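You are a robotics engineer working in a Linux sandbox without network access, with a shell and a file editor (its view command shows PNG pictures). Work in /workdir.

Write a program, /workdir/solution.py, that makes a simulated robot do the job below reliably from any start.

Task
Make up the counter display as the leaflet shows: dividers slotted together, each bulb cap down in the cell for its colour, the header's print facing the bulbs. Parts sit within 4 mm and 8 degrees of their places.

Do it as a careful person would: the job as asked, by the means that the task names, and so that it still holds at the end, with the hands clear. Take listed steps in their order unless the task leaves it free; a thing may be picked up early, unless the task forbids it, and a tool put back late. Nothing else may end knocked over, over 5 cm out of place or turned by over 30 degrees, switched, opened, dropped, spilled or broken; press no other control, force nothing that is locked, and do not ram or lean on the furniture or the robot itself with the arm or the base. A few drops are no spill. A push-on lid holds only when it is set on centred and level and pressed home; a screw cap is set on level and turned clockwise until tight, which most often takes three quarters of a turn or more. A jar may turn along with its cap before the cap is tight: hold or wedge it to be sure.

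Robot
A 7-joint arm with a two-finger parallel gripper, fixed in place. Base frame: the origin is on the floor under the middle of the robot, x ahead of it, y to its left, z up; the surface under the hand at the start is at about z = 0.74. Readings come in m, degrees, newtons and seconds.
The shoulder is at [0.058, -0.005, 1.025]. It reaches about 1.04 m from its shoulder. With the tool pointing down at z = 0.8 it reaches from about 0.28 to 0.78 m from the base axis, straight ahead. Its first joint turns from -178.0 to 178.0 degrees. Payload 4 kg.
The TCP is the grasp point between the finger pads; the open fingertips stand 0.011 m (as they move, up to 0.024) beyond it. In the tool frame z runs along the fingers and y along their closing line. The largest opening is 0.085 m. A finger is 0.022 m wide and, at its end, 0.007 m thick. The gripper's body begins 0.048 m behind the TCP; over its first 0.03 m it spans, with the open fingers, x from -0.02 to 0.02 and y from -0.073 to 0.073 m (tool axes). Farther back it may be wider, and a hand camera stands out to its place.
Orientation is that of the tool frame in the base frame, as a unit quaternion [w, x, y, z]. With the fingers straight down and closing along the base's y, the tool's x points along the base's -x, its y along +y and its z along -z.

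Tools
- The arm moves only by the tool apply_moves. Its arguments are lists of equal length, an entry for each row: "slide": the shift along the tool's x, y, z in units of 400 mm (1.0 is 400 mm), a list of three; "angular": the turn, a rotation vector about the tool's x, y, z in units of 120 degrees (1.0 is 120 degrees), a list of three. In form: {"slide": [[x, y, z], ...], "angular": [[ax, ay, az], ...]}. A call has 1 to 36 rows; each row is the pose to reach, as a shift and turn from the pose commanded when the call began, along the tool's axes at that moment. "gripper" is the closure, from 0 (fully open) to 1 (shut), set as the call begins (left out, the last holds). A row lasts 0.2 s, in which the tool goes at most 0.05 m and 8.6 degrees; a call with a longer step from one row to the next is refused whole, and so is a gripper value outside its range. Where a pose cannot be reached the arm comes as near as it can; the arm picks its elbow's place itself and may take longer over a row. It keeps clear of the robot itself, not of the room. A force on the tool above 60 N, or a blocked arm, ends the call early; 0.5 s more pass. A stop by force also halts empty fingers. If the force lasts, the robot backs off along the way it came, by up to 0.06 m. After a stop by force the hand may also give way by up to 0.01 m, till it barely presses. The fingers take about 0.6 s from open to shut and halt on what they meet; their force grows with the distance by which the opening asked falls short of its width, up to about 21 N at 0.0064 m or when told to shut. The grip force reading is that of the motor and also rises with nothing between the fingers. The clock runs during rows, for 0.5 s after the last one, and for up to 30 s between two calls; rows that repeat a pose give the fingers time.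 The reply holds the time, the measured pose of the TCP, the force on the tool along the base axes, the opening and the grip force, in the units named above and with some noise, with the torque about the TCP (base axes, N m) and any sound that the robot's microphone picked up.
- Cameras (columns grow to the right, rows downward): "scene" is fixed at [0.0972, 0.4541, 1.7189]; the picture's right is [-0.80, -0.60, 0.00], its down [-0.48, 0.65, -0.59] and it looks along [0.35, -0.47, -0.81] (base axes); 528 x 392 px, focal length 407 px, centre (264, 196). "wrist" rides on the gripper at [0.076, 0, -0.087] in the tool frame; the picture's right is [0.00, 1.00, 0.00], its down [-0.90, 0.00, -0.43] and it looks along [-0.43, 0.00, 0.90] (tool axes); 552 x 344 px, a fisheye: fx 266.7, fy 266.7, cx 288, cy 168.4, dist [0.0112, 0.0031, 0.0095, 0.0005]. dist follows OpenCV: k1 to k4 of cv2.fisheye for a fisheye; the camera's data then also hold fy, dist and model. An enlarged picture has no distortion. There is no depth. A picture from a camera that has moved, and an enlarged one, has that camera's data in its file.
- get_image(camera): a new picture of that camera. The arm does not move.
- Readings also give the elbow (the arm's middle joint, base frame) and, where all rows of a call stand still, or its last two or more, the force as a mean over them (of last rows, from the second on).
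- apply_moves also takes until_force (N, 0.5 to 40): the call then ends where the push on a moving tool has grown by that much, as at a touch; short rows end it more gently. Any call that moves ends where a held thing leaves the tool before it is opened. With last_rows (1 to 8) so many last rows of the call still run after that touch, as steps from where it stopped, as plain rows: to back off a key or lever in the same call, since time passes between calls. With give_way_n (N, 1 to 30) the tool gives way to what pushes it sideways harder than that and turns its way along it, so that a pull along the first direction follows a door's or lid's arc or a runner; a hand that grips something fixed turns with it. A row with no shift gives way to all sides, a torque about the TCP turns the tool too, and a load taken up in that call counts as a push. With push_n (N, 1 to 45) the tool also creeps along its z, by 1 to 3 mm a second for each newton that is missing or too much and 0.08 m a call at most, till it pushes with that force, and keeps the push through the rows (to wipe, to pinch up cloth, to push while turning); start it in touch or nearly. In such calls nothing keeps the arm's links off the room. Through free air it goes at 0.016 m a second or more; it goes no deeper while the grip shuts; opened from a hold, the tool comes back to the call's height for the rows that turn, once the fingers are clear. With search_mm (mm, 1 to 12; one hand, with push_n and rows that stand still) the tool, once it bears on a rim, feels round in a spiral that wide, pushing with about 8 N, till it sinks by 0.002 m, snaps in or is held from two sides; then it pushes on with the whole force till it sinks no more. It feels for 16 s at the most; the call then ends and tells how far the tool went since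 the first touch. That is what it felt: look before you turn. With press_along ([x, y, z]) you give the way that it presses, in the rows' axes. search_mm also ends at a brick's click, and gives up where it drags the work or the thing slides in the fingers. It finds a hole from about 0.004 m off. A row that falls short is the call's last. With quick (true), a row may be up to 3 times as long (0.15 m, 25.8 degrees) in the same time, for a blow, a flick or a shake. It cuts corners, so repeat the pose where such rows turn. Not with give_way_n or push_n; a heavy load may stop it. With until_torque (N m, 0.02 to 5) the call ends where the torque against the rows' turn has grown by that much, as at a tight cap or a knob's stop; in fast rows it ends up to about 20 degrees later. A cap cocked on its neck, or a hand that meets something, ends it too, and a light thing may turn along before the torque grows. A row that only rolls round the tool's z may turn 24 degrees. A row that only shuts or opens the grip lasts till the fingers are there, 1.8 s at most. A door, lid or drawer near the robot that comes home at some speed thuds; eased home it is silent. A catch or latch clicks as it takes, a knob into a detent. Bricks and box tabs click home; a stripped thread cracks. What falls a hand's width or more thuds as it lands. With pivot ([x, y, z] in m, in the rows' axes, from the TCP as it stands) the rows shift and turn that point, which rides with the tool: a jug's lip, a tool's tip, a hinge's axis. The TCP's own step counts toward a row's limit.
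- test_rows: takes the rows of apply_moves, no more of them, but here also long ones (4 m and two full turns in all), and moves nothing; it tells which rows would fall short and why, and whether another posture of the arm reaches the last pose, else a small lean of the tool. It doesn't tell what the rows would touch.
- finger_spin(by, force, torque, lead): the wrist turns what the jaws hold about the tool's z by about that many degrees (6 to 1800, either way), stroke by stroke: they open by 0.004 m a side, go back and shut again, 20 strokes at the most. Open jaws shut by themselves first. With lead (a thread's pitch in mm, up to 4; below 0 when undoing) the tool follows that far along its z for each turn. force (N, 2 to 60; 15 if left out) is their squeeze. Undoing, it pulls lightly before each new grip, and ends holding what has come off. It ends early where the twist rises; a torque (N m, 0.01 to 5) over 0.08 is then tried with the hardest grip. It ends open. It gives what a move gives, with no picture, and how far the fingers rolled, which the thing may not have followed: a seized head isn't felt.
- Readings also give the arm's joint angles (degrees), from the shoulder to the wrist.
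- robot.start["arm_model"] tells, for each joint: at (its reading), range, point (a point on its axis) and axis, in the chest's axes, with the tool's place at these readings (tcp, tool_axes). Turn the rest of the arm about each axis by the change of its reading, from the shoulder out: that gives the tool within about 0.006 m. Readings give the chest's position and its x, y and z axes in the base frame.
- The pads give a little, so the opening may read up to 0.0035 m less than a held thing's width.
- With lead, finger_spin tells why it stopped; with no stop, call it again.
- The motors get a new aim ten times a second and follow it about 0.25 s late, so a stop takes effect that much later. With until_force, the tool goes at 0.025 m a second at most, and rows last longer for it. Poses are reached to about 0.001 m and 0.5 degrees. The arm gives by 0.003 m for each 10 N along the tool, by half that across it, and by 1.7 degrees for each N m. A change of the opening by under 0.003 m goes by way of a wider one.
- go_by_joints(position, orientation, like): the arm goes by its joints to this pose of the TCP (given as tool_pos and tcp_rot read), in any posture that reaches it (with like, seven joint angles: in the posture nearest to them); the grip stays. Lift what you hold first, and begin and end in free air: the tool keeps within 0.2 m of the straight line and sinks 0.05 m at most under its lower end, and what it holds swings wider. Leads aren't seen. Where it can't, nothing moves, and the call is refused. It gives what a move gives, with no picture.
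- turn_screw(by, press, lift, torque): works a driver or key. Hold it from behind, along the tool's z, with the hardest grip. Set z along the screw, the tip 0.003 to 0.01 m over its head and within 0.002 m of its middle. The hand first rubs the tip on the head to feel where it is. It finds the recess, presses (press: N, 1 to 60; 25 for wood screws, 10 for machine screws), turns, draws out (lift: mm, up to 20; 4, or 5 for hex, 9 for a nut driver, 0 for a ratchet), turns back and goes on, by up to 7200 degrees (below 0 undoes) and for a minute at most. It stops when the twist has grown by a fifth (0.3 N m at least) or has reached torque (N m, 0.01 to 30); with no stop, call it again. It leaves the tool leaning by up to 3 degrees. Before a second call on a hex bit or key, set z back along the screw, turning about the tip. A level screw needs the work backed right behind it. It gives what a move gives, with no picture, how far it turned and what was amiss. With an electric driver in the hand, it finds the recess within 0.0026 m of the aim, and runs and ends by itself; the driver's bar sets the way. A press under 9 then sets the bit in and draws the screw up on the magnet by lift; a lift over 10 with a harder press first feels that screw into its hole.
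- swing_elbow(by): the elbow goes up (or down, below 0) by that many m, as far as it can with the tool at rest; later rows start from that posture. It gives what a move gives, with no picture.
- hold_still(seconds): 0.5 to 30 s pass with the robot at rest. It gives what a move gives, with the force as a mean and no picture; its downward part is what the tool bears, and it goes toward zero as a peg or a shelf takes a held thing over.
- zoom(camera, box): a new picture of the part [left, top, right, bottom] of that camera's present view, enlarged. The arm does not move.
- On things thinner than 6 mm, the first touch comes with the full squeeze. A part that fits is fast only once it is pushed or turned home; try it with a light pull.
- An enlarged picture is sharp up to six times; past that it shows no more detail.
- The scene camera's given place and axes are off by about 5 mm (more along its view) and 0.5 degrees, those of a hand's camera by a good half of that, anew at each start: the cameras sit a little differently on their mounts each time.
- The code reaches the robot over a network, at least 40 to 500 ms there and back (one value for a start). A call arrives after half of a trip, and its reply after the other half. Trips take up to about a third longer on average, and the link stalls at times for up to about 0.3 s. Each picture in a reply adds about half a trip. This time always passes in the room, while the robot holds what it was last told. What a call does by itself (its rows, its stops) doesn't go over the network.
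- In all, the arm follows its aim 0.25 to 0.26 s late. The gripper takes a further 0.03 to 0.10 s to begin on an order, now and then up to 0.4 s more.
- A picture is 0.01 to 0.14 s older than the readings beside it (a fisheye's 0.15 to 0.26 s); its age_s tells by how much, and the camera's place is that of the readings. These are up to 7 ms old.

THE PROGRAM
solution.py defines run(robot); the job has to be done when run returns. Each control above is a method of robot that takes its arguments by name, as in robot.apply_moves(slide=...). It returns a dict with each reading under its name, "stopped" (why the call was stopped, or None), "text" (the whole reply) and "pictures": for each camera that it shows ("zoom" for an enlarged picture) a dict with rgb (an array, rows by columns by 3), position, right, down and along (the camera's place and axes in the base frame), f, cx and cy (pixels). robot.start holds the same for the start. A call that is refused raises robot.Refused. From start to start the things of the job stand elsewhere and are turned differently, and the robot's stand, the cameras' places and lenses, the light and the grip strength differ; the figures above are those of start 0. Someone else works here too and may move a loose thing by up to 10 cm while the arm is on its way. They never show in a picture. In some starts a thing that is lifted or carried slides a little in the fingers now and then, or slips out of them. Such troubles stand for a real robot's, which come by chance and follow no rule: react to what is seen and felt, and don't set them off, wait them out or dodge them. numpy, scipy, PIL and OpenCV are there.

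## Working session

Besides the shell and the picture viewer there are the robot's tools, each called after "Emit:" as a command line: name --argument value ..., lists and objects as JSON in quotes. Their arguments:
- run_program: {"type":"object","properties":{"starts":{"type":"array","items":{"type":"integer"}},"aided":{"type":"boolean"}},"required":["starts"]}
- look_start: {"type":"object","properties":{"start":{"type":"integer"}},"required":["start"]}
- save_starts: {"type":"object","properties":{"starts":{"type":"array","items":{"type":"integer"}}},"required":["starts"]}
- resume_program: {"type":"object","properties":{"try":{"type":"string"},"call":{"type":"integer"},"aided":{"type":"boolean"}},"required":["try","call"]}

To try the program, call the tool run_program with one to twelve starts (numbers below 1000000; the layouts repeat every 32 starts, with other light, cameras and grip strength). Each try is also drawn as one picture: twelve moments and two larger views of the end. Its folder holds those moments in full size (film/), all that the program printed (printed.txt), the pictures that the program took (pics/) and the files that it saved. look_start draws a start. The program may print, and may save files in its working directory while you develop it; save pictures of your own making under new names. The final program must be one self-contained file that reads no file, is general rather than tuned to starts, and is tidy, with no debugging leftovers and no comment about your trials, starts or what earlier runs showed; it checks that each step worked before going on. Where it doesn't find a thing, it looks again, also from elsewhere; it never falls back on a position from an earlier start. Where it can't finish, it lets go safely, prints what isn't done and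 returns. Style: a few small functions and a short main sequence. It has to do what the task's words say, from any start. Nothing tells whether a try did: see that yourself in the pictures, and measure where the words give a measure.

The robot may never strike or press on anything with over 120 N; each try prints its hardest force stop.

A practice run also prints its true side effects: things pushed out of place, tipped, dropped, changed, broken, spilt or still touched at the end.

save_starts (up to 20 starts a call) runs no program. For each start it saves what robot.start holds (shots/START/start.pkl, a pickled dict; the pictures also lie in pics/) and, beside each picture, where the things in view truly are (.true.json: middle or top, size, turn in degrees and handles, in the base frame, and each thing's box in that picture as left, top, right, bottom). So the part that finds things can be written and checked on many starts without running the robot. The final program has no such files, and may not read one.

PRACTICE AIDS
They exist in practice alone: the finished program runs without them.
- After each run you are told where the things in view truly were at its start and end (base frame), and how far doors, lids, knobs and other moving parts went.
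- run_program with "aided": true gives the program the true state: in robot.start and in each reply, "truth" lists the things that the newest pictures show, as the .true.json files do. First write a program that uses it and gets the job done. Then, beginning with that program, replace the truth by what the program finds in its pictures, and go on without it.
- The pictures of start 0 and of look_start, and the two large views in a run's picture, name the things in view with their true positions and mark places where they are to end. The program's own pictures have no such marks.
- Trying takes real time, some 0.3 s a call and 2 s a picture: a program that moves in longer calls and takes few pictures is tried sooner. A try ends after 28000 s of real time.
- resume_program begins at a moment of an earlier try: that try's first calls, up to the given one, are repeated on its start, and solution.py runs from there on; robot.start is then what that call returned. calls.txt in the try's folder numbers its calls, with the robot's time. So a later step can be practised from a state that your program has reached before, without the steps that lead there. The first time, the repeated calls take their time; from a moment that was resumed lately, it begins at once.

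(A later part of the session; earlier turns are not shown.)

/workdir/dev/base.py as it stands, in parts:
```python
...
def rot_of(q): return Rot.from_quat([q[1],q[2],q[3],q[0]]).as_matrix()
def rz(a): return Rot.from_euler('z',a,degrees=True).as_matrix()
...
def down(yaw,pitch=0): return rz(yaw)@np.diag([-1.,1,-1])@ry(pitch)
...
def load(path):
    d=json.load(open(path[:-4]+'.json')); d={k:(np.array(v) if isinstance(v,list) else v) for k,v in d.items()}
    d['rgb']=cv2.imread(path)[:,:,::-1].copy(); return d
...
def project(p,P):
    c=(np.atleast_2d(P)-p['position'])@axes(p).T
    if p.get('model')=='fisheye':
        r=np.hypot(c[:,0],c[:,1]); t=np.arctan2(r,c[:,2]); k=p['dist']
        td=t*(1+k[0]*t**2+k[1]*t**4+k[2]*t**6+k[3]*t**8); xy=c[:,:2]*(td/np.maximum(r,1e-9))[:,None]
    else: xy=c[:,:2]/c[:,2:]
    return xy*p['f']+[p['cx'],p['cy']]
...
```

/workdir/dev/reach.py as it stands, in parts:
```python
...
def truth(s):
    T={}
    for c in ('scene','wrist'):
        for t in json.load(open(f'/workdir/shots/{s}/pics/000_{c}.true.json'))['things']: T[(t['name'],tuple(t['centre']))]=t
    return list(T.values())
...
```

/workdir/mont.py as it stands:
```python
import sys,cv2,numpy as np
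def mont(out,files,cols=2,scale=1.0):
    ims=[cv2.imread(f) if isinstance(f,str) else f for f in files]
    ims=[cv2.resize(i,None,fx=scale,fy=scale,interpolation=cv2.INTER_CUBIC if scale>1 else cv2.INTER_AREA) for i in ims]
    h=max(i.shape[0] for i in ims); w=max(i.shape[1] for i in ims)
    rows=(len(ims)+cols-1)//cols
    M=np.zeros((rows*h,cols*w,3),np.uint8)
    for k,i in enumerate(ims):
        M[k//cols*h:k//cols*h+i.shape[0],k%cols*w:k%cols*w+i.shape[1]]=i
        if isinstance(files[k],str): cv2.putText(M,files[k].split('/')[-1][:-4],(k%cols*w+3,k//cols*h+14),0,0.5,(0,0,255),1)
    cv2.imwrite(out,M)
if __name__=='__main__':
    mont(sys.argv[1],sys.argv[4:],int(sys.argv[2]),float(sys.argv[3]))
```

```bash
cd /workdir; R=$(ls -d runs/* | tail -1); grep -v '^zoom' $R/printed.txt | sed 's/ j \[[^]]*\]//; s/\[\]$//' | awk '/== short/{n++} n<1' | cut -c1-330
```

```text
== long1
t 1.2 err mm [-0.6  0.6  0.6] deg [0. 0. 0.] F [-0.2, 0.3, 0.1] T [0.02, 0.0, 0.01] w 0.0851 0.0 None 
t 5.2 err mm [ 0.9 -0.5 -0.6] deg [-0.33 -0.16  0.02] F [0.9, 0.7, -1.1] T [0.01, 0.02, 0.01] w 0.0172 0.1 None 
t 7.5 err mm [ 0.5  0.9 -1.4] deg [ 0.24  0.08 -0.07] F [0.1, 0.2, -1.0] T [-0.03, -0.03, 0.01] w 0.0172 0.1 None 
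t 9.8 err mm [-1.  -0.2  0.2] deg [ 0.24  0.08 -0.07] F [0.2, -0.2, 0.0] T [-0.01, -0.01, 0.05] w 0.0172 0.0 None 
t 11.1 err mm [-0.1  0.5  0.6] deg [-0.25 -0.24 -0.07] F [-1.0, 0.6, -0.2] T [0.02, -0.03, -0.02] w 0.0172 0.0 None 
t 13.2 err mm [0.  0.1 0.1] deg [0. 0. 0.] F [-0.3, 0.6, 0.1] T [0.02, -0.03, 0.02] w 0.0023 16.1 None ['mean force: [-0.06, 0.08, 0.08]']
   TRUTH [('displ', [0.551, -0.004, 0.769], -90.0, 0), ('long ', [0.588, 0.308, 0.761], -91.0, 0), ('long ', [0.63, 0.307, 0.761], -91.0, 0), ('short', [0.462, 0.311, 0.761], -91.0, 0), ('short', [0.504, 0.31, 0.761], -91.0, 0), ('short', [0.546, 0.309, 0.761], -91.0, 0), ('heade', [0.669, 0.306, 0.823], -91.0, 2)]
t 15.8 err mm [-0.3 -0.2  0.2] deg [ 0.08 -0.08  0.  ] F [0.4, 0.3, -0.4] T [-0.01, 0.0, 0.0] w 0.0023 15.7 None 
t 17.2 err mm [ 0.8 -0.9 -0.1] deg [0. 0. 0.] F [-0.5, 0.0, 0.1] T [0.0, 0.01, 0.01] w 0.0023 16.3 None 
t 18.5 err mm [-0.4  1.2  0.5] deg [0. 0. 0.] F [0.3, -0.1, -0.5] T [-0.02, 0.02, 0.0] w 0.0023 15.3 None 
t 19.8 err mm [ 0.2 -0.1 -0.2] deg [0. 0. 0.] F [0.6, 0.1, 0.3] T [-0.04, -0.02, 0.0] w 0.0023 16.1 None 
t 21.2 err mm [-0.3  0.   0.2] deg [0. 0. 0.] F [0.4, 0.8, 0.8] T [0.0, -0.02, 0.0] w 0.0023 16.1 None 
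   TRUTH [('displ', [0.551, -0.004, 0.769], -90.0, 0), ('long ', [0.588, 0.308, 0.804], -91.0, 0), ('long ', [0.63, 0.307, 0.761], -91.0, 0), ('short', [0.462, 0.311, 0.761], -91.0, 0), ('short', [0.504, 0.31, 0.761], -91.0, 0), ('short', [0.546, 0.309, 0.761], -91.0, 0), ('heade', [0.669, 0.306, 0.823], -91.0, 2)]
t 24.0 err mm [ 0.6 -0.8  0.4] deg [0. 0. 0.] F [-0.3, 0.3, -0.2] T [0.0, -0.01, 0.02] w 0.0023 15.9 None 
t 25.5 err mm [0.5 0.9 0.2] deg [0. 0. 0.] F [0.3, 0.1, -0.1] T [0.0, -0.03, -0.02] w 0.0023 15.9 None 
t 28.1 err mm [ 0.1 -0.3 -1.2] deg [-0.08  0.24 -0.1 ] F [0.0, -1.7, -1.0] T [0.02, -0.01, 0.02] w 0.0023 16.4 None 
t 30.1 err mm [-0.1 -0.2 -0.4] deg [0.24 0.08 0.55] F [0.1, -0.2, 0.4] T [0.0, -0.01, -0.01] w 0.0023 15.9 None 
t 31.4 err mm [0.7 0.3 0.1] deg [-0.24 -0.24  0.06] F [0.3, -0.2, 0.2] T [0.01, -0.02, -0.04] w 0.0023 16.2 None 
   TRUTH [('displ', [0.551, -0.004, 0.769], -90.0, 0), ('long ', [0.579, -0.005, 0.804], -90.0, 0), ('long ', [0.63, 0.307, 0.761], -91.0, 0), ('short', [0.462, 0.311, 0.761], -91.0, 0), ('short', [0.504, 0.31, 0.761], -91.0, 0), ('short', [0.546, 0.309, 0.761], -91.0, 0), ('heade', [0.669, 0.306, 0.823], -91.0, 2)]
t 35.5 err mm [0.6 0.  2.7] deg [ 0.24  0.08 -0.42] F [-1.2, 0.1, 3.2] T [0.07, 0.04, 0.07] w 0.0023 15.5 None 
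   TRUTH [('displ', [0.551, -0.004, 0.769], -90.0, 0), ('long ', [0.579, -0.005, 0.775], -90.0, 0), ('long ', [0.63, 0.307, 0.761], -91.0, 0), ('short', [0.462, 0.311, 0.761], -91.0, 0), ('short', [0.504, 0.31, 0.761], -91.0, 0), ('short', [0.546, 0.309, 0.761], -91.0, 0), ('heade', [0.669, 0.306, 0.823], -91.0, 2)]
t 38.6 err mm [0. 0. 0.] deg [-0.08  0.08  0.  ] F [-0.3, -0.1, 0.7] T [0.01, 0.0, -0.04] w 0.0126 0.0 None ['mean force: [-0.17, -0.02, -0.07]']
t 40.3 err mm [ 0.  -0.1 -1.9] deg [ 0.08 -0.08 -0.  ] F [0.9, 0.1, 1.1] T [-0.01, -0.01, 0.03] w 0.0126 0.2 None 
   TRUTH [('displ', [0.551, -0.004, 0.769], -90.0, 0), ('long ', [0.579, -0.005, 0.775], -90.0, 0), ('long ', [0.63, 0.307, 0.761], -91.0, 0), ('short', [0.462, 0.311, 0.761], -91.0, 0), ('short', [0.504, 0.31, 0.761], -91.0, 0), ('short', [0.546, 0.309, 0.761], -91.0, 0), ('heade', [0.669, 0.306, 0.823], -91.0, 2)]
== long2
t 42.5 err mm [-0.2  0.5  0.8] deg [0. 0. 0.] F [0.1, -0.3, 0.0] T [0.01, -0.02, 0.0] w 0.0126 0.1 None 
t 45.9 err mm [ 0.6  0.1 -2.1] deg [0.1  0.19 0.18] F [0.6, 0.6, 0.1] T [-0.02, 0.04, 0.0] w 0.0166 0.1 None 
t 48.8 err mm [-0.2  0.1  1.6] deg [-0.39 -0.12  0.1 ] F [0.8, 0.2, 0.7] T [0.01, -0.01, 0.0] w 0.0166 0.1 None 
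t 51.2 err mm [-0.8 -1.  -1.4] deg [ 0.02  0.35 -0.33] F [0.4, 0.1, -0.6] T [-0.02, 0.02, 0.01] w 0.0166 0.0 None 
t 52.5 err mm [ 0.3 -0.2  0.5] deg [ 0.27 -0.14  0.12] F [0.2, -0.2, -0.3] T [-0.01, 0.01, -0.04] w 0.0166 0.0 None 
t 54.8 err mm [-2.2  0.8  0. ] deg [-0.33  0.18  0.03] F [-3.3, 0.2, 1.8] T [0.02, 0.17, -0.13] w 0.0032 16.8 None ['mean force: [-2.85, -0.32, 1.13]']
   TRUTH [('displ', [0.551, -0.004, 0.769], -90.0, 0), ('long ', [0.579, -0.005, 0.775], -90.0, 0), ('long ', [0.628, 0.308, 0.761], -91.0, 14), ('short', [0.462, 0.31, 0.761], -91.0, 0), ('short', [0.504, 0.31, 0.761], -91.0, 0), ('short', [0.546, 0.309, 0.761], -91.0, 0), ('heade', [0.67, 0.306, 0.823], -91.0, 2)]
t 57.3 err mm [-0.2  0.4 -0.8] deg [0.24 0.08 0.04] F [-4.2, 0.6, 0.6] T [-0.02, 0.18, -0.05] w 0.0025 16.7 None 
t 58.7 err mm [-0.1 -0.1  0. ] deg [-0.08 -0.08 -0.01] F [-3.0, 0.5, -0.1] T [-0.03, 0.13, 0.1] w 0.0025 15.2 None 
t 60.0 err mm [ 2.8 -0.7  0.2] deg [ 0.01 -0.33 -0.08] F [-0.2, -0.2, 0.8] T [0.0, -0.02, -0.04] w 0.0025 16.1 None 
t 61.3 err mm [ 0.  -0.2  0. ] deg [0. 0. 0.] F [0.3, -0.7, -0.3] T [0.02, 0.0, 0.01] w 0.0025 16.2 None 
t 62.6 err mm [ 0.3 -0.1 -0.2] deg [0.08 0.08 0.01] F [0.8, 0.7, 0.3] T [0.0, -0.02, 0.0] w 0.0025 16.1 None 
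   TRUTH [('displ', [0.551, -0.004, 0.769], -90.0, 0), ('long ', [0.579, -0.005, 0.775], -90.0, 0), ('long ', [0.632, 0.307, 0.803], -91.0, 19), ('short', [0.463, 0.31, 0.761], -91.0, 0), ('short', [0.505, 0.31, 0.761], -91.0, 0), ('short', [0.547, 0.309, 0.761], -91.0, 0), ('heade', [0.67, 0.306, 0.823], -91.0, 3)]
t 65.4 err mm [-0.3 -0.3  0.4] deg [0. 0. 0.] F [-0.4, -0.6, 0.2] T [-0.05, 0.03, 0.0] w 0.0025 15.7 None 
t 66.9 err mm [-0.4  1.2 -0.3] deg [-0.   -0.16 -0.  ] F [0.2, 0.1, 0.0] T [0.01, 0.0, 0.0] w 0.0025 15.3 None 
t 69.6 err mm [-0.6 -1.   2. ] deg [-0.08  0.08 -0.1 ] F [0.1, -0.2, -0.1] T [0.01, 0.0, -0.01] w 0.0025 16.2 None 
t 71.5 err mm [ 1.5  0.1 -0.1] deg [-0.16 -0.   -0.02] F [0.7, -0.2, -0.2] T [0.0, 0.0, 0.0] w 0.0025 16.3 None 
t 72.8 err mm [ 0.2  0.3 -0.2] deg [-0.08  0.08 -0.02] F [-0.3, -1.4, 0.3] T [0.0, 0.04, 0.0] w 0.0025 16.7 None 
   TRUTH [('displ', [0.551, -0.004, 0.769], -90.0, 0), ('long ', [0.579, -0.005, 0.775], -90.0, 0), ('long ', [0.516, -0.005, 0.804], -90.0, 1), ('short', [0.463, 0.31, 0.761], -91.0, 0), ('short', [0.505, 0.31, 0.761], -91.0, 0), ('short', [0.547, 0.309, 0.761], -91.0, 0), ('heade', [0.67, 0.306, 0.823], -91.0, 3)]
t 76.9 err mm [-0.9  0.2  2.1] deg [ 0.16 -0.16  0.06] F [0.3, -0.2, 0.4] T [0.15, 0.02, 0.01] w 0.0025 15.7 stopped in row 9: the force on the tool changed by as much as was asked; the commanded pose now lies on the row's line, as far along as the tool got ["stopped in row 9: the force on the tool changed by as much as was aske
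   TRUTH [('displ', [0.551, -0.004, 0.769], -90.0, 0), ('long ', [0.578, -0.005, 0.775], -90.0, 0), ('long ', [0.516, -0.005, 0.775], -90.0, 0), ('short', [0.463, 0.31, 0.761], -91.0, 0), ('short', [0.505, 0.31, 0.761], -91.0, 0), ('short', [0.547, 0.309, 0.761], -91.0, 0), ('heade', [0.67, 0.306, 0.823], -91.0, 3)]
t 79.4 err mm [ 0.1 -0.1  0. ] deg [0. 0. 0.] F [0.3, 0.0, -0.8] T [0.0, -0.01, 0.02] w 0.0128 0.1 None ['mean force: [0.06, -0.04, 0.09]']
t 81.2 err mm [ 0.7 -0.3  0.1] deg [0. 0. 0.] F [-0.6, -0.3, 0.0] T [0.02, 0.0, -0.01] w 0.0128 0.0 None 
   TRUTH [('displ', [0.551, -0.004, 0.769], -90.0, 0), ('long ', [0.578, -0.005, 0.775], -90.0, 0), ('long ', [0.516, -0.005, 0.775], -90.0, 0), ('short', [0.463, 0.31, 0.761], -91.0, 0), ('short', [0.505, 0.31, 0.761], -91.0, 0), ('short', [0.547, 0.309, 0.761], -91.0, 0), ('heade', [0.67, 0.306, 0.823], -91.0, 3)]
```

```bash
cd /workdir; R=runs/007_start0; grep -v '^zoom' $R/printed.txt | sed 's/ j \[[^]]*\]//; s/\[\]$//' | awk '/== header/{n++} n>=1' | grep -v TRUTH| head -12 | cut -c1-150;  grep -v '^zoom' $R/printed.txt | awk '/== header/{n++} n>=1' | grep TRUTH | head -2 | cut -c 150-; grep -B1 -A0 "stopped in" $R/printed.txt | grep "^t" | cut -c1-110;  ls $R/pics/*.png | xargs -n1 basename | tr '\n' ' '; F=($(ls $R/pics/*.png)); python3 mont.py v/a.png 4 0.75 ${F[@]:2:7} ${F[@]:10:2} ${F[@]:19:1} ${F[@]:23:1}  ${F[@]:42:5}
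```

```text
== header
t 209.9 err mm [0.3 0.  0.5] deg [-0.    0.11 -0.  ] F [0.7, -0.1, -1.5] T [-0.04, 0.02, 0.02] w 0.0128 0.0 None 
t 213.5 err mm [-0.5  1.6 -0.4] deg [-0.09 -0.01  0.15] F [-1.3, 0.1, -1.0] T [0.0, 0.01, -0.03] w 0.0167 0.0 None 
t 215.1 err mm [-0.1 -1.8  0.9] deg [-0.11 -0.02  0.23] F [0.1, 0.1, 0.9] T [0.01, 0.01, -0.02] w 0.0167 0.2 None 
t 217.4 err mm [-0.3  1.  -0.9] deg [-0.12  0.06 -0.26] F [-0.1, -0.5, 0.3] T [-0.02, -0.03, -0.02] w 0.0167 0.1 None 
t 218.8 err mm [ 0.4 -0.2 -0.3] deg [ 0.29 -0.17 -0.28] F [-0.2, 0.0, -0.3] T [-0.04, -0.01, 0.0] w 0.0167 0.0 None 
t 220.9 err mm [-0.5  0.1  0.1] deg [-0.1   0.56  0.15] F [-1.5, 0.3, 1.7] T [-0.04, 0.27, 0.11] w 0.0055 19.1 None ['mean force: [-1.36, -0.14, 0.4]'
t 223.4 err mm [ 0.  -0.8 -0.4] deg [ 0.16 -0.    0.02] F [-1.2, -0.9, 0.0] T [0.0, 0.28, 0.07] w 0.0055 18.6 None 
t 224.7 err mm [0.  0.7 1. ] deg [0. 0. 0.] F [-1.8, 0.0, -0.4] T [0.06, 0.26, 0.08] w 0.0055 18.8 None 
t 226.0 err mm [-0.6 -0.9 -0.4] deg [-0.16  0.   -0.02] F [-2.5, -0.5, -0.9] T [-0.03, 0.29, 0.1] w 0.0053 18.4 None 
t 227.3 err mm [ 1.5  0.1 -0.3] deg [ 0.11 -0.57 -0.23] F [-1.0, 0.0, -0.2] T [-0.02, 0.01, -0.03] w 0.0025 15.2 None 
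t 229.4 err mm [-1.7  0.6 -1.2] deg [-0.02 -0.    0.16] F [0.0, -0.1, -0.1] T [-0.01, 0.01, -0.02] w 0.0025 15.0 None 
ort', [0.549, 0.058, 0.775], 0.0, 0), ('short', [0.548, -0.004, 0.775], 0.0, 0), ('short', [0.548, -0.066, 0.775], 0.0, 1), ('heade', [0.671, 0.306, 0.823], -91.0, 2)]
ort', [0.549, 0.058, 0.775], 0.0, 0), ('short', [0.548, -0.004, 0.775], 0.0, 0), ('short', [0.548, -0.066, 0.775], 0.0, 1), ('heade', [0.688, 0.306, 0.881], -92.0, 16)]
t 76.9 err mm [-0.9  0.2  2.1] deg [ 0.16 -0.16  0.06] F [0.3, -0.2, 0.4] T [0.15, 0.02, 0.01] w 0.0025 15.7 j
t 117.1 err mm [ 0.2 -0.6  1.2] deg [-0.11  0.11  0.24] F [0.1, 0.0, 0.2] T [-0.04, 0.05, -0.02] w 0.0025 15.4
t 203.0 err mm [0.4 0.3 1.8] deg [-0.    0.11  0.01] F [-0.5, -0.3, 0.3] T [-0.03, -0.01, 0.0] w 0.0024 15.4 j
000_scene.png 000_wrist.png 009_zoom.png 010_wrist.png 017_zoom.png 018_zoom.png 026_zoom.png 027_zoom.png 030_zoom.png 033_zoom.png 043_zoom.png 044_wrist.png 051_zoom.png 052_zoom.png 060_zoom.png 061_zoom.png 064_zoom.png 067_zoom.png 076_zoom.png 077_wrist.png 084_zoom.png 086_zoom.png 093_zoom.png 094_zoom.png 097_zoom.png 100_zoom.png 109_zoom.png 110_wrist.png 117_zoom.png 118_zoom.png 126_zoom.png 127_zoom.png 129_zoom.png 132_zoom.png 141_zoom.png 142_wrist.png 149_zoom.png 150_zoom.png 157_zoom.png 158_zoom.png 160_zoom.png 164_zoom.png 172_zoom.png 173_wrist.png 180_zoom.png 181_zoom.png 187_zoom.png 188_zoom.png 191_zoom.png 194_zoom.png 
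```

View /workdir/v/a.png

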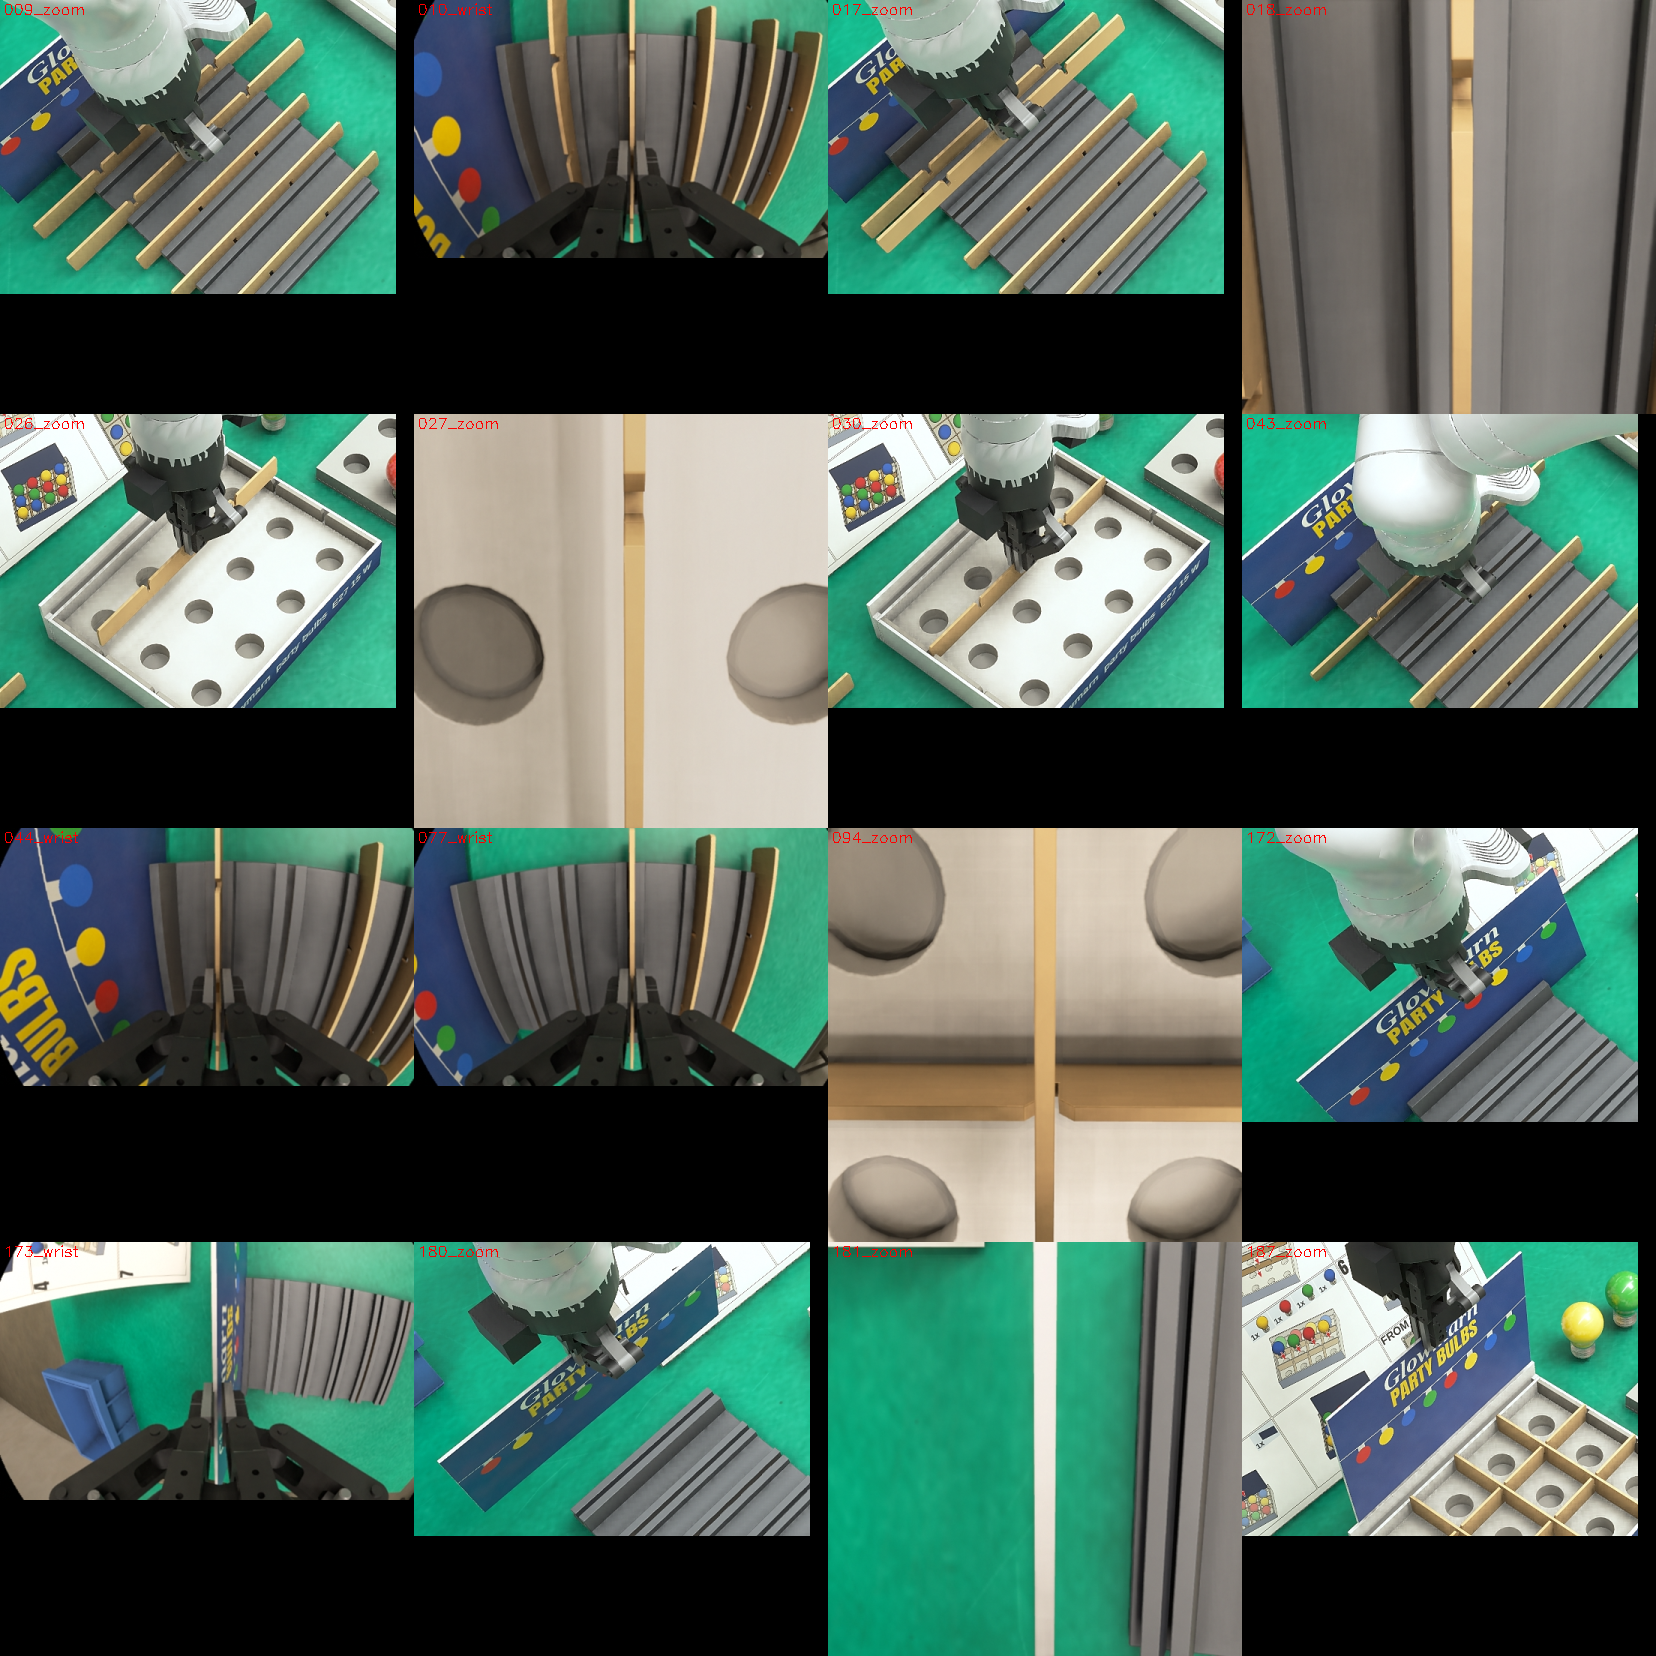

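```bash
cd /workdir && cat > solution.py <<'EOF'
import sys; sys.path.insert(0,'/workdir/dev')
from base import *
def run(robot):
    s=robot.start; cp=np.array(s['tool_pos']); cR=rot_of(s['tcp_rot'])
    def show(tag,l): print(tag,'t',l['clock'],'e',np.round((np.array(l['tool_pos'])-cp)*1000,1),np.round(Rot.from_matrix(rot_of(l['tcp_rot'])@cR.T).as_rotvec(degrees=True),2),l['joint angles'],l['stopped'] or '')
    def go(tag,p,R,step=0.045,hold=0,**kw):
        nonlocal cp,cR
        p=np.array(p,float); d=cR.T@(p-cp); rv=Rot.from_matrix(cR.T@R).as_rotvec(degrees=True)
        n=int(max(1,np.ceil(np.linalg.norm(d)/step),np.ceil(np.linalg.norm(rv)/8)))
        f=np.r_[np.arange(1,n+1)/n,[1]*hold]
        l=robot.apply_moves(slide=[list(d*k/0.4) for k in f],angular=[list(rv*k/120) for k in f],**kw)
        cp,cR=p,R; show(tag,l); return l
    go('far',[0.55,0,1.0],down(90)); show('still',robot.hold_still(seconds=0.5)); show('still',robot.hold_still(seconds=2))
    for k in range(3):
        go('down',[0.55,0,0.9],down(90)); go('dn10',[0.55,0,0.89],down(90),step=0.005); go('dn10',[0.55,0,0.88],down(90),step=0.005,hold=k*2)
        go('up',[0.55,0,1.0],down(90),hold=k*2)
    for k in range(8): go('x+.3',cp+[0.0003,0,0],cR)
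    for k in range(8): go('y+.3',cp+[0,0.0003,0],cR)
    for k in range(6): go('y-.3',cp-[0,0.0003,0],cR)
    for k in range(4): go('yaw.15',cp,rz(0.15)@cR)
    for k in range(2):
        go('A',[0.45,-0.3,1.0],down(200),hold=k*3); go('A dn',[0.45,-0.3,0.95],down(200),step=0.01); go('B',[0.5,0.3,1.0],down(80),hold=k*3); go('C',[0.55,0,1.0],down(90),hold=k*3)
    go('uf',[0.55,0,0.95],down(90),until_force=5); go('uf',[0.55,0,0.93],down(90),until_force=5)
    q=Rot.from_matrix(down(90)).as_quat()
    cp=np.array([0.55,0,1.0]); l=robot.go_by_joints(position=list(cp),orientation=[q[3],*q[:3]]); show('gbj',l); go('dn',[0.55,0,0.95],down(90))
EOF
```

```text
(no output)
```

Emit:
run_program --starts '[0]'

```text
start 0: the program ran to its end; ended at 92 s after 53 calls; force stops 0; side effects: none; picture: runs/008_start0/film.png
truly, at the start (base frame, m): display tray middle [0.551, -0.004, 0.769], turned -90.0 degrees; long divider middle [0.588, 0.308, 0.761], turned -91.0 degrees; long divider middle [0.63, 0.307, 0.761], turned -91.0 degrees; short divider middle [0.462, 0.311, 0.761], turned -91.0 degrees; short divider middle [0.504, 0.31, 0.761], turned -91.0 degrees; short divider middle [0.546, 0.309, 0.761], turned -91.0 degrees; header card middle [0.669, 0.306, 0.823], turned -91.0 degrees; yellow party bulb middle [0.586, -0.468, 0.776], turned -158.0 degrees; blue party bulb middle [0.653, -0.403, 0.776], turned -90.0 degrees; green party bulb middle [0.306, -0.331, 0.776], turned -177.0 degrees; red party bulb middle [0.327, -0.252, 0.776], turned -65.0 degrees; blue party bulb middle [0.475, -0.336, 0.78], turned -90.0 degrees; green party bulb middle [0.369, -0.408, 0.776], turned 4.0 degrees; red party bulb middle [0.475, -0.212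, 0.78], turned -90.0 degrees; yellow party bulb middle [0.351, -0.102, 0.776], turned 152.0 degrees; green party bulb middle [0.639, -0.277, 0.776], turned 79.0 degrees
truly, at the end (base frame, m): display tray middle [0.551, -0.004, 0.769], turned -90.0 degrees; long divider middle [0.588, 0.308, 0.761], turned -91.0 degrees; long divider middle [0.63, 0.307, 0.761], turned -91.0 degrees; short divider middle [0.462, 0.311, 0.761], turned -91.0 degrees; short divider middle [0.504, 0.31, 0.761], turned -91.0 degrees; short divider middle [0.546, 0.309, 0.761], turned -91.0 degrees; header card middle [0.669, 0.306, 0.823], turned -91.0 degrees; blue party bulb middle [0.653, -0.403, 0.776], turned -90.0 degrees; red party bulb middle [0.327, -0.252, 0.776], turned -65.0 degrees; blue party bulb middle [0.475, -0.336, 0.78], turned -90.0 degrees; green party bulb middle [0.369, -0.408, 0.776], turned 4.0 degrees; red party bulb middle [0.475, -0.212, 0.78], turned -90.0 degrees; yellow party bulb middle [0.351, -0.102, 0.776], turned 152.0 degrees; green party bulb middle [0.639, -0.277, 0.776], turned 79.0 degrees; red party bulb middle [0.413, -0.212, 0.78], turned -90.0 degrees; yellow party bulb middle [0.647, -0.212, 0.776], turned 90.0 degrees
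] [2.4, 27.0, 3.8, 79.7, -1.9, 73.3, -88.6] 
y+.3 t 42.9 e [ 0.5 -0.1 -0.1] [ 0.08 -0.08 -0.16] [2.4, 27.0, 3.8, 79.7, -1.9, 73.3, -88.6] 
y+.3 t 44.1 e [ 0.5 -0.4 -0.1] [ 0.08 -0.08 -0.16] [2.4, 27.0, 3.8, 79.7, -1.9, 73.3, -88.6] 
y+.3 t 45.2 e [-0.2  0.2 -0.2] [ 0.08 -0.08 -0.16] [2.5, 26.9, 3.8, 79.9, -1.9, 73.2, -88.7] 
y+.3 t 46.3 e [-0.1 -0.2 -0.1] [ 0.08 -0.08 -0.16] [2.5, 26.9, 3.8, 79.9, -1.9, 73.2, -88.7] 
y-.3 t 47.5 e [-0.1  0.1 -0.1] [ 0.08 -0.08 -0.16] [2.5, 26.9, 3.8, 79.9, -1.9, 73.2, -88.7] 
y-.3 t 48.6 e [ 0.6 -0.3 -0.1] [ 0.08 -0.08 -0.16] [2.4, 27.0, 3.8, 79.7, -1.9, 73.3, -88.6] 
y-.3 t 49.7 e [ 0.5  0.1 -0.1] [ 0.08 -0.08 -0.16] [2.4, 27.0, 3.8, 79.7, -1.9, 73.3, -88.6] 
y-.3 t 50.9 e [ 0.5  0.4 -0.1] [ 0.08 -0.08 -0.16] [2.4, 27.0, 3.8, 79.7, -1.9, 73.3, -88.6] 
y-.3 t 52.1 e [ 0.5  0.7 -0.1] [ 0.08 -0.08 -0.16] [2.4, 27.0, 3.8, 79.7, -1.9, 73.3, -88.6] 
y-.3 t 53.2 e [ 0.5  1.  -0.1] [ 0.08 -0.08 -0.16] [2.4, 27.0, 3.8, 79.7, -1.9, 73.3, -88.6] 
yaw.15 t 54.4 e [-0.4  0.4  0. ] [ 0.08 -0.08  0.25] [2.3, 26.9, 3.7, 79.9, -1.8, 73.2, -88.0] 
yaw.15 t 55.5 e [-0.3  0.4  0.1] [ 0.08 -0.08  0.02] [2.3, 26.9, 3.7, 79.9, -1.8, 73.2, -88.1] 
yaw.15 t 56.7 e [-0.3  0.4  0. ] [ 0.08 -0.08 -0.13] [2.3, 26.9, 3.7, 79.9, -1.8, 73.2, -88.1] 
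yaw.15 t 57.8 e [-0.3  0.4  0.1] [ 0.08 -0.08 -0.28] [2.3, 26.9, 3.7, 79.9, -1.8, 73.2, -88.1] 
A t 61.5 e [-0.2  0.4  0. ] [ 0.13 -0.09  0.28] [-46.1, 27.8, -13.3, 79.4, 6.3, 73.5, 52.8] 
A dn t 63.7 e [-0.3  0.4  0.4] [0.11 0.02 0.15] [-46.7, 30.4, -14.3, 84.9, 7.9, 65.8, 51.1] 
B t 67.9 e [ 0.  -0.5  0.6] [-0.31  0.19 -0.14] [52.5, 34.8, 33.9, 70.9, -18.7, 79.9, -120.2] 
C t 70.2 e [0.4 0.5 0.3] [ 0.08 -0.24  0.  ] [21.7, 28.8, 35.3, 81.2, -16.9, 75.1, -75.5] 
A t 74.5 e [ 0.5 -0.1  0.6] [-0.02  0.11 -0.08] [-28.8, 27.2, 14.2, 79.8, -6.7, 73.9, 63.2] 
A dn t 76.6 e [ 0.2  0.3 -0.4] [ 0.09  0.13 -0.19] [-27.9, 29.7, 15.4, 85.7, -8.3, 65.8, 64.7] 
B t 81.5 e [ 0.6 -0.1 -0.5] [-0.01 -0.16 -0.14] [52.3, 34.5, 33.4, 71.4, -18.5, 79.2, -120.4] 
C t 84.4 e [ 0.4 -0.   2.1] [ 0.24 -0.08  0.16] [20.3, 28.5, 33.3, 80.8, -15.9, 75.3, -76.2] 
uf t 87.3 e [ 0.1 -0.5  1.2] [ 0.24 -0.08  0.16] [20.9, 31.4, 33.9, 86.6, -18.5, 67.6, -73.7] 
uf t 89.1 e [ 0.  -0.2  0.1] [ 0.16 -0.    0.16] [20.6, 32.7, 33.3, 88.7, -19.4, 64.4, -72.9] 
gbj t 91.0 e [ 0.5 -0.3  0.5] [ 0.08 -0.08  0.16] [17.4, 27.9, 28.3, 80.9, -13.5, 74.5, -78.2] 
dn t 92.2 e [ 0.1 -0.7  0.3] [ 0.16 -0.    0.16] [16.9, 30.4, 27.4, 86.6, -14.9, 66.6, -76.8]
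```

```bash
cd /workdir; R=$(ls -d runs/* | tail -1); sed 's/  */ /g' $R/printed.txt | head -38
```

```text
far t 3.2 e [-0.1 1.2 -0.6] [0. 0. 0.] [3.0, 26.6, 4.8, 80.4, -2.2, 73.1, -88.1] 
still t 4.6 e [-0.4 0.5 -0.4] [ 0.08 -0.08 -0.16] [2.9, 26.5, 4.8, 80.5, -2.3, 73.0, -88.1] 
still t 7.5 e [-0.4 0.5 -0.5] [ 0.08 -0.08 -0.16] [2.9, 26.6, 4.8, 80.5, -2.3, 73.0, -88.1] 
down t 9.0 e [ 1.3 0.4 -0.7] [ 0.08 0.08 -0.16] [2.0, 32.6, 3.4, 90.3, -2.3, 57.2, -88.1] 
dn10 t 10.6 e [ 0.9 0.2 -0.2] [ 0.08 -0.08 -0.16] [2.1, 33.2, 3.5, 91.2, -2.4, 55.6, -88.0] 
dn10 t 12.1 e [ 0.5 -0.1 0. ] [ 0.08 -0.08 -0.16] [2.0, 34.0, 3.5, 91.9, -2.5, 54.1, -87.9] 
up t 13.7 e [ 0.5 -0.5 -0.1] [ 0.08 -0.24 -0.16] [2.7, 26.6, 4.6, 80.5, -2.2, 72.9, -88.1] 
down t 15.2 e [ 1.3 -0.6 -0.7] [ 0.08 0.08 -0.16] [2.8, 32.6, 4.7, 90.2, -3.1, 57.3, -87.3] 
dn10 t 16.8 e [ 1. -0.5 -0.7] [ 0.08 -0.08 -0.16] [2.8, 33.3, 4.7, 91.2, -3.2, 55.6, -87.2] 
dn10 t 18.7 e [ 0.6 -0.3 0. ] [ 0.08 -0.08 -0.16] [1.9, 34.0, 3.2, 91.9, -2.3, 54.1, -88.0] 
up t 20.6 e [-1. -0.4 -0.2] [ 0.08 -0.08 -0.16] [2.5, 26.4, 4.3, 80.6, -2.1, 72.9, -88.2] 
down t 22.1 e [-0.1 0.8 -0.4] [ 0.08 -0.08 -0.16] [2.8, 32.4, 4.5, 90.6, -2.9, 57.1, -87.6] 
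dn10 t 23.5 e [ 0.2 0.7 -0.4] [ 0.08 -0.08 -0.16] [2.7, 33.1, 4.5, 91.3, -3.0, 55.6, -87.5] 
dn10 t 25.9 e [ 0. -0. 0.2] [ 0.08 -0.08 -0.16] [2.7, 33.8, 4.5, 92.1, -3.1, 54.1, -87.3] 
up t 28.2 e [-0.1 0.2 0.6] [ 0.08 -0.08 -0.16] [2.2, 26.6, 3.8, 80.3, -1.8, 73.2, -88.5] 
x+.3 t 29.4 e [ 0.5 -0.8 0.4] [ 0.08 -0.08 -0.16] [2.1, 26.6, 3.8, 80.1, -1.9, 73.2, -88.4] 
x+.3 t 30.5 e [ 0.1 -0.7 0.4] [ 0.08 -0.08 -0.16] [2.1, 26.6, 3.8, 80.2, -1.9, 73.2, -88.4] 
x+.3 t 31.6 e [ 0.6 -0.1 -0.9] [ 0.08 -0.08 -0.16] [2.2, 26.8, 3.8, 80.1, -1.9, 73.1, -88.4] 
x+.3 t 32.7 e [ 0.2 -0.2 -0.6] [ 0.08 -0.08 -0.16] [2.2, 26.8, 3.8, 80.1, -1.9, 73.1, -88.4] 
x+.3 t 33.8 e [-0.1 -0.2 -0.7] [ 0.08 -0.08 -0.16] [2.2, 26.8, 3.8, 80.1, -1.9, 73.1, -88.4] 
x+.3 t 34.9 e [ 0.4 0.5 -0.5] [ 0.08 -0.08 -0.16] [2.3, 26.9, 3.8, 79.9, -1.9, 73.2, -88.5] 
x+.3 t 36.0 e [-0.2 0.1 -0.3] [ 0.08 -0.08 -0.16] [2.2, 26.8, 3.8, 80.0, -1.9, 73.2, -88.5] 
x+.3 t 37.2 e [ 0.7 0. -0.5] [ 0.08 -0.08 -0.16] [2.2, 27.0, 3.8, 79.7, -1.9, 73.3, -88.4] 
y+.3 t 38.4 e [ 0.1 -0.2 -0.2] [ 0.08 -0.08 -0.16] [2.2, 26.9, 3.8, 79.8, -1.9, 73.3, -88.4] 
y+.3 t 39.5 e [ 0.1 -0.5 -0.3] [ 0.08 -0.08 -0.16] [2.2, 26.9, 3.8, 79.8, -1.9, 73.3, -88.4] 
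y+.3 t 40.6 e [0.5 0.6 0. ] [ 0.08 -0.08 -0.16] [2.4, 27.0, 3.8, 79.7, -1.9, 73.3, -88.6] 
y+.3 t 41.8 e [ 0.5 0.2 -0.2] [ 0.08 -0.08 -0.16] [2.4, 27.0, 3.8, 79.7, -1.9, 73.3, -88.6] 
y+.3 t 42.9 e [ 0.5 -0.1 -0.1] [ 0.08 -0.08 -0.16] [2.4, 27.0, 3.8, 79.7, -1.9, 73.3, -88.6] 
y+.3 t 44.1 e [ 0.5 -0.4 -0.1] [ 0.08 -0.08 -0.16] [2.4, 27.0, 3.8, 79.7, -1.9, 73.3, -88.6] 
y+.3 t 45.2 e [-0.2 0.2 -0.2] [ 0.08 -0.08 -0.16] [2.5, 26.9, 3.8, 79.9, -1.9, 73.2, -88.7] 
y+.3 t 46.3 e [-0.1 -0.2 -0.1] [ 0.08 -0.08 -0.16] [2.5, 26.9, 3.8, 79.9, -1.9, 73.2, -88.7] 
y-.3 t 47.5 e [-0.1 0.1 -0.1] [ 0.08 -0.08 -0.16] [2.5, 26.9, 3.8, 79.9, -1.9, 73.2, -88.7] 
y-.3 t 48.6 e [ 0.6 -0.3 -0.1] [ 0.08 -0.08 -0.16] [2.4, 27.0, 3.8, 79.7, -1.9, 73.3, -88.6] 
y-.3 t 49.7 e [ 0.5 0.1 -0.1] [ 0.08 -0.08 -0.16] [2.4, 27.0, 3.8, 79.7, -1.9, 73.3, -88.6] 
y-.3 t 50.9 e [ 0.5 0.4 -0.1] [ 0.08 -0.08 -0.16] [2.4, 27.0, 3.8, 79.7, -1.9, 73.3, -88.6] 
y-.3 t 52.1 e [ 0.5 0.7 -0.1] [ 0.08 -0.08 -0.16] [2.4, 27.0, 3.8, 79.7, -1.9, 73.3, -88.6] 
y-.3 t 53.2 e [ 0.5 1. -0.1] [ 0.08 -0.08 -0.16] [2.4, 27.0, 3.8, 79.7, -1.9, 73.3, -88.6] 
yaw.15 t 54.4 e [-0.4 0.4 0. ] [ 0.08 -0.08 0.25] [2.3, 26.9, 3.7, 79.9, -1.8, 73.2, -88.0] 
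```

```bash
cd /workdir && cat > dev/col.py <<'EOF'
import sys,glob; sys.path.insert(0,'/workdir/dev')
from base import *
from reach import truth
import collections
D=collections.defaultdict(list)
for s in sorted(int(x.split('/')[-1]) for x in glob.glob('shots/*')):
    for c in ('scene','wrist'):
        p=load(f'shots/{s}/pics/000_{c}.png'); T=json.load(open(f'shots/{s}/pics/000_{c}.true.json'))['things']
        hsv=cv2.cvtColor(p['rgb'].astype(np.float32)/255,cv2.COLOR_RGB2HSV)
        def patch(P,r):
            uv=project(p,P)[0]
            if not(r<uv[0]<hsv.shape[1]-r-1 and r<uv[1]<(hsv.shape[0]-r-1 if c=='scene' else 190)): return None
            u,v=int(uv[0]),int(uv[1]); m=np.median(p['rgb'][v-r:v+r+1,u-r:u+r+1].reshape(-1,3),0)
            return cv2.cvtColor(np.float32([[m/255]]),cv2.COLOR_RGB2HSV)[0,0]
        for t in T:
            P=np.array(t['centre']); x=None
            if 'bulb' in t['name'] and t['tilt']<5: x=patch(P+[0,0,0.014],4)
            if 'tray' in t['name']: x=patch(P+[0,0,-0.007],3)
            if 'header' in t['name']: x=patch(P+[0,0,-0.02],3)
            if 'long' in t['name']: x=patch(P+[0,0,0.011]+rz(t['yaw'])@[0.03,0,0],0)
            if x is not None: D[t['name'],c].append(x)
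        m=(hsv[...,0]>120)&(hsv[...,0]<200)&(hsv[...,1]>0.3); D['table',c].append(np.median(hsv[m],0))
for k in sorted(D):
    a=np.array(D[k]); a[:,0]=(a[:,0]+60)%360-60
    print(k,len(a),*[np.percentile(a[:,i],[2,10,50,90,98]).round(2) for i in range(3)])
EOF
python3 dev/col.py; python3 mont.py v/a.png 3 1 shots/{3,5,11,12,17,22,25,30,33}/pics/000_wrist.png
```

```text
('blue party bulb', 'scene') 72 [177.19 204.01 218.39 221.39 223.72] [0.39 0.52 0.61 0.67 0.8 ] [0.51 0.57 0.74 0.86 0.92]
('blue party bulb', 'wrist') 29 [217.12 217.63 219.78 221.1  222.5 ] [0.37 0.41 0.51 0.63 0.65] [0.74 0.76 0.83 0.97 0.97]
('display tray', 'scene') 36 [27.96 29.72 34.64 50.71 61.8 ] [0.03 0.06 0.09 0.13 0.19] [0.7  0.82 0.94 1.   1.  ]
('display tray', 'wrist') 29 [ 0.   17.45 36.   45.18 56.64] [0.   0.01 0.07 0.11 0.13] [0.8  0.85 0.93 1.   1.  ]
('green party bulb', 'scene') 108 [ 51.64 111.28 117.09 129.84 152.14] [0.11 0.49 0.55 0.6  0.63] [0.38 0.53 0.7  0.83 0.89]
('green party bulb', 'wrist') 30 [109.9  112.16 115.29 119.47 120.  ] [0.3  0.38 0.52 0.56 0.59] [0.67 0.69 0.78 0.87 0.9 ]
('header card', 'scene') 36 [ 10.81  60.   226.15 233.33 278.12] [0.03 0.09 0.4  0.51 0.53] [0.11 0.3  0.38 0.45 0.69]
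('header card', 'wrist') 11 [ 61.14  65.71 226.83 233.68 234.05] [0.08 0.13 0.39 0.47 0.49] [0.34 0.37 0.44 0.54 0.6 ]
('long divider', 'scene') 72 [-47.4   28.13  32.31  40.21 177.  ] [0.01 0.06 0.32 0.5  0.72] [0.16 0.31 0.46 0.85 1.  ]
('long divider', 'wrist') 32 [30.66 32.51 35.82 38.54 42.04] [0.14 0.22 0.31 0.41 0.46] [0.36 0.41 0.63 0.84 0.86]
('red party bulb', 'scene') 72 [  3.27   3.63   5.07  13.27 162.4 ] [0.38 0.53 0.7  0.75 0.77] [0.47 0.53 0.83 0.94 0.97]
('red party bulb', 'wrist') 26 [1.84 2.43 4.05 4.69 5.8 ] [0.42 0.49 0.58 0.68 0.7 ] [0.84 0.84 0.92 0.98 0.99]
('table', 'scene') 36 [156.94 157.85 160.78 163.22 163.75] [0.67 0.69 0.78 0.83 0.84] [0.49 0.54 0.61 0.67 0.7 ]
('table', 'wrist') 36 [157.36 157.65 159.68 161.93 163.68] [0.63 0.66 0.7  0.75 0.77] [0.57 0.6  0.66 0.75 0.81]
('yellow party bulb', 'scene') 69 [ 42.84  47.38  51.67  62.05 134.7 ] [0.21 0.43 0.63 0.78 0.81] [0.4  0.65 0.93 1.   1.  ]
('yellow party bulb', 'wrist') 20 [49.07 50.83 52.39 55.45 58.51] [0.26 0.26 0.46 0.57 0.64] [0.86 0.91 0.96 1.   1.  ]
```

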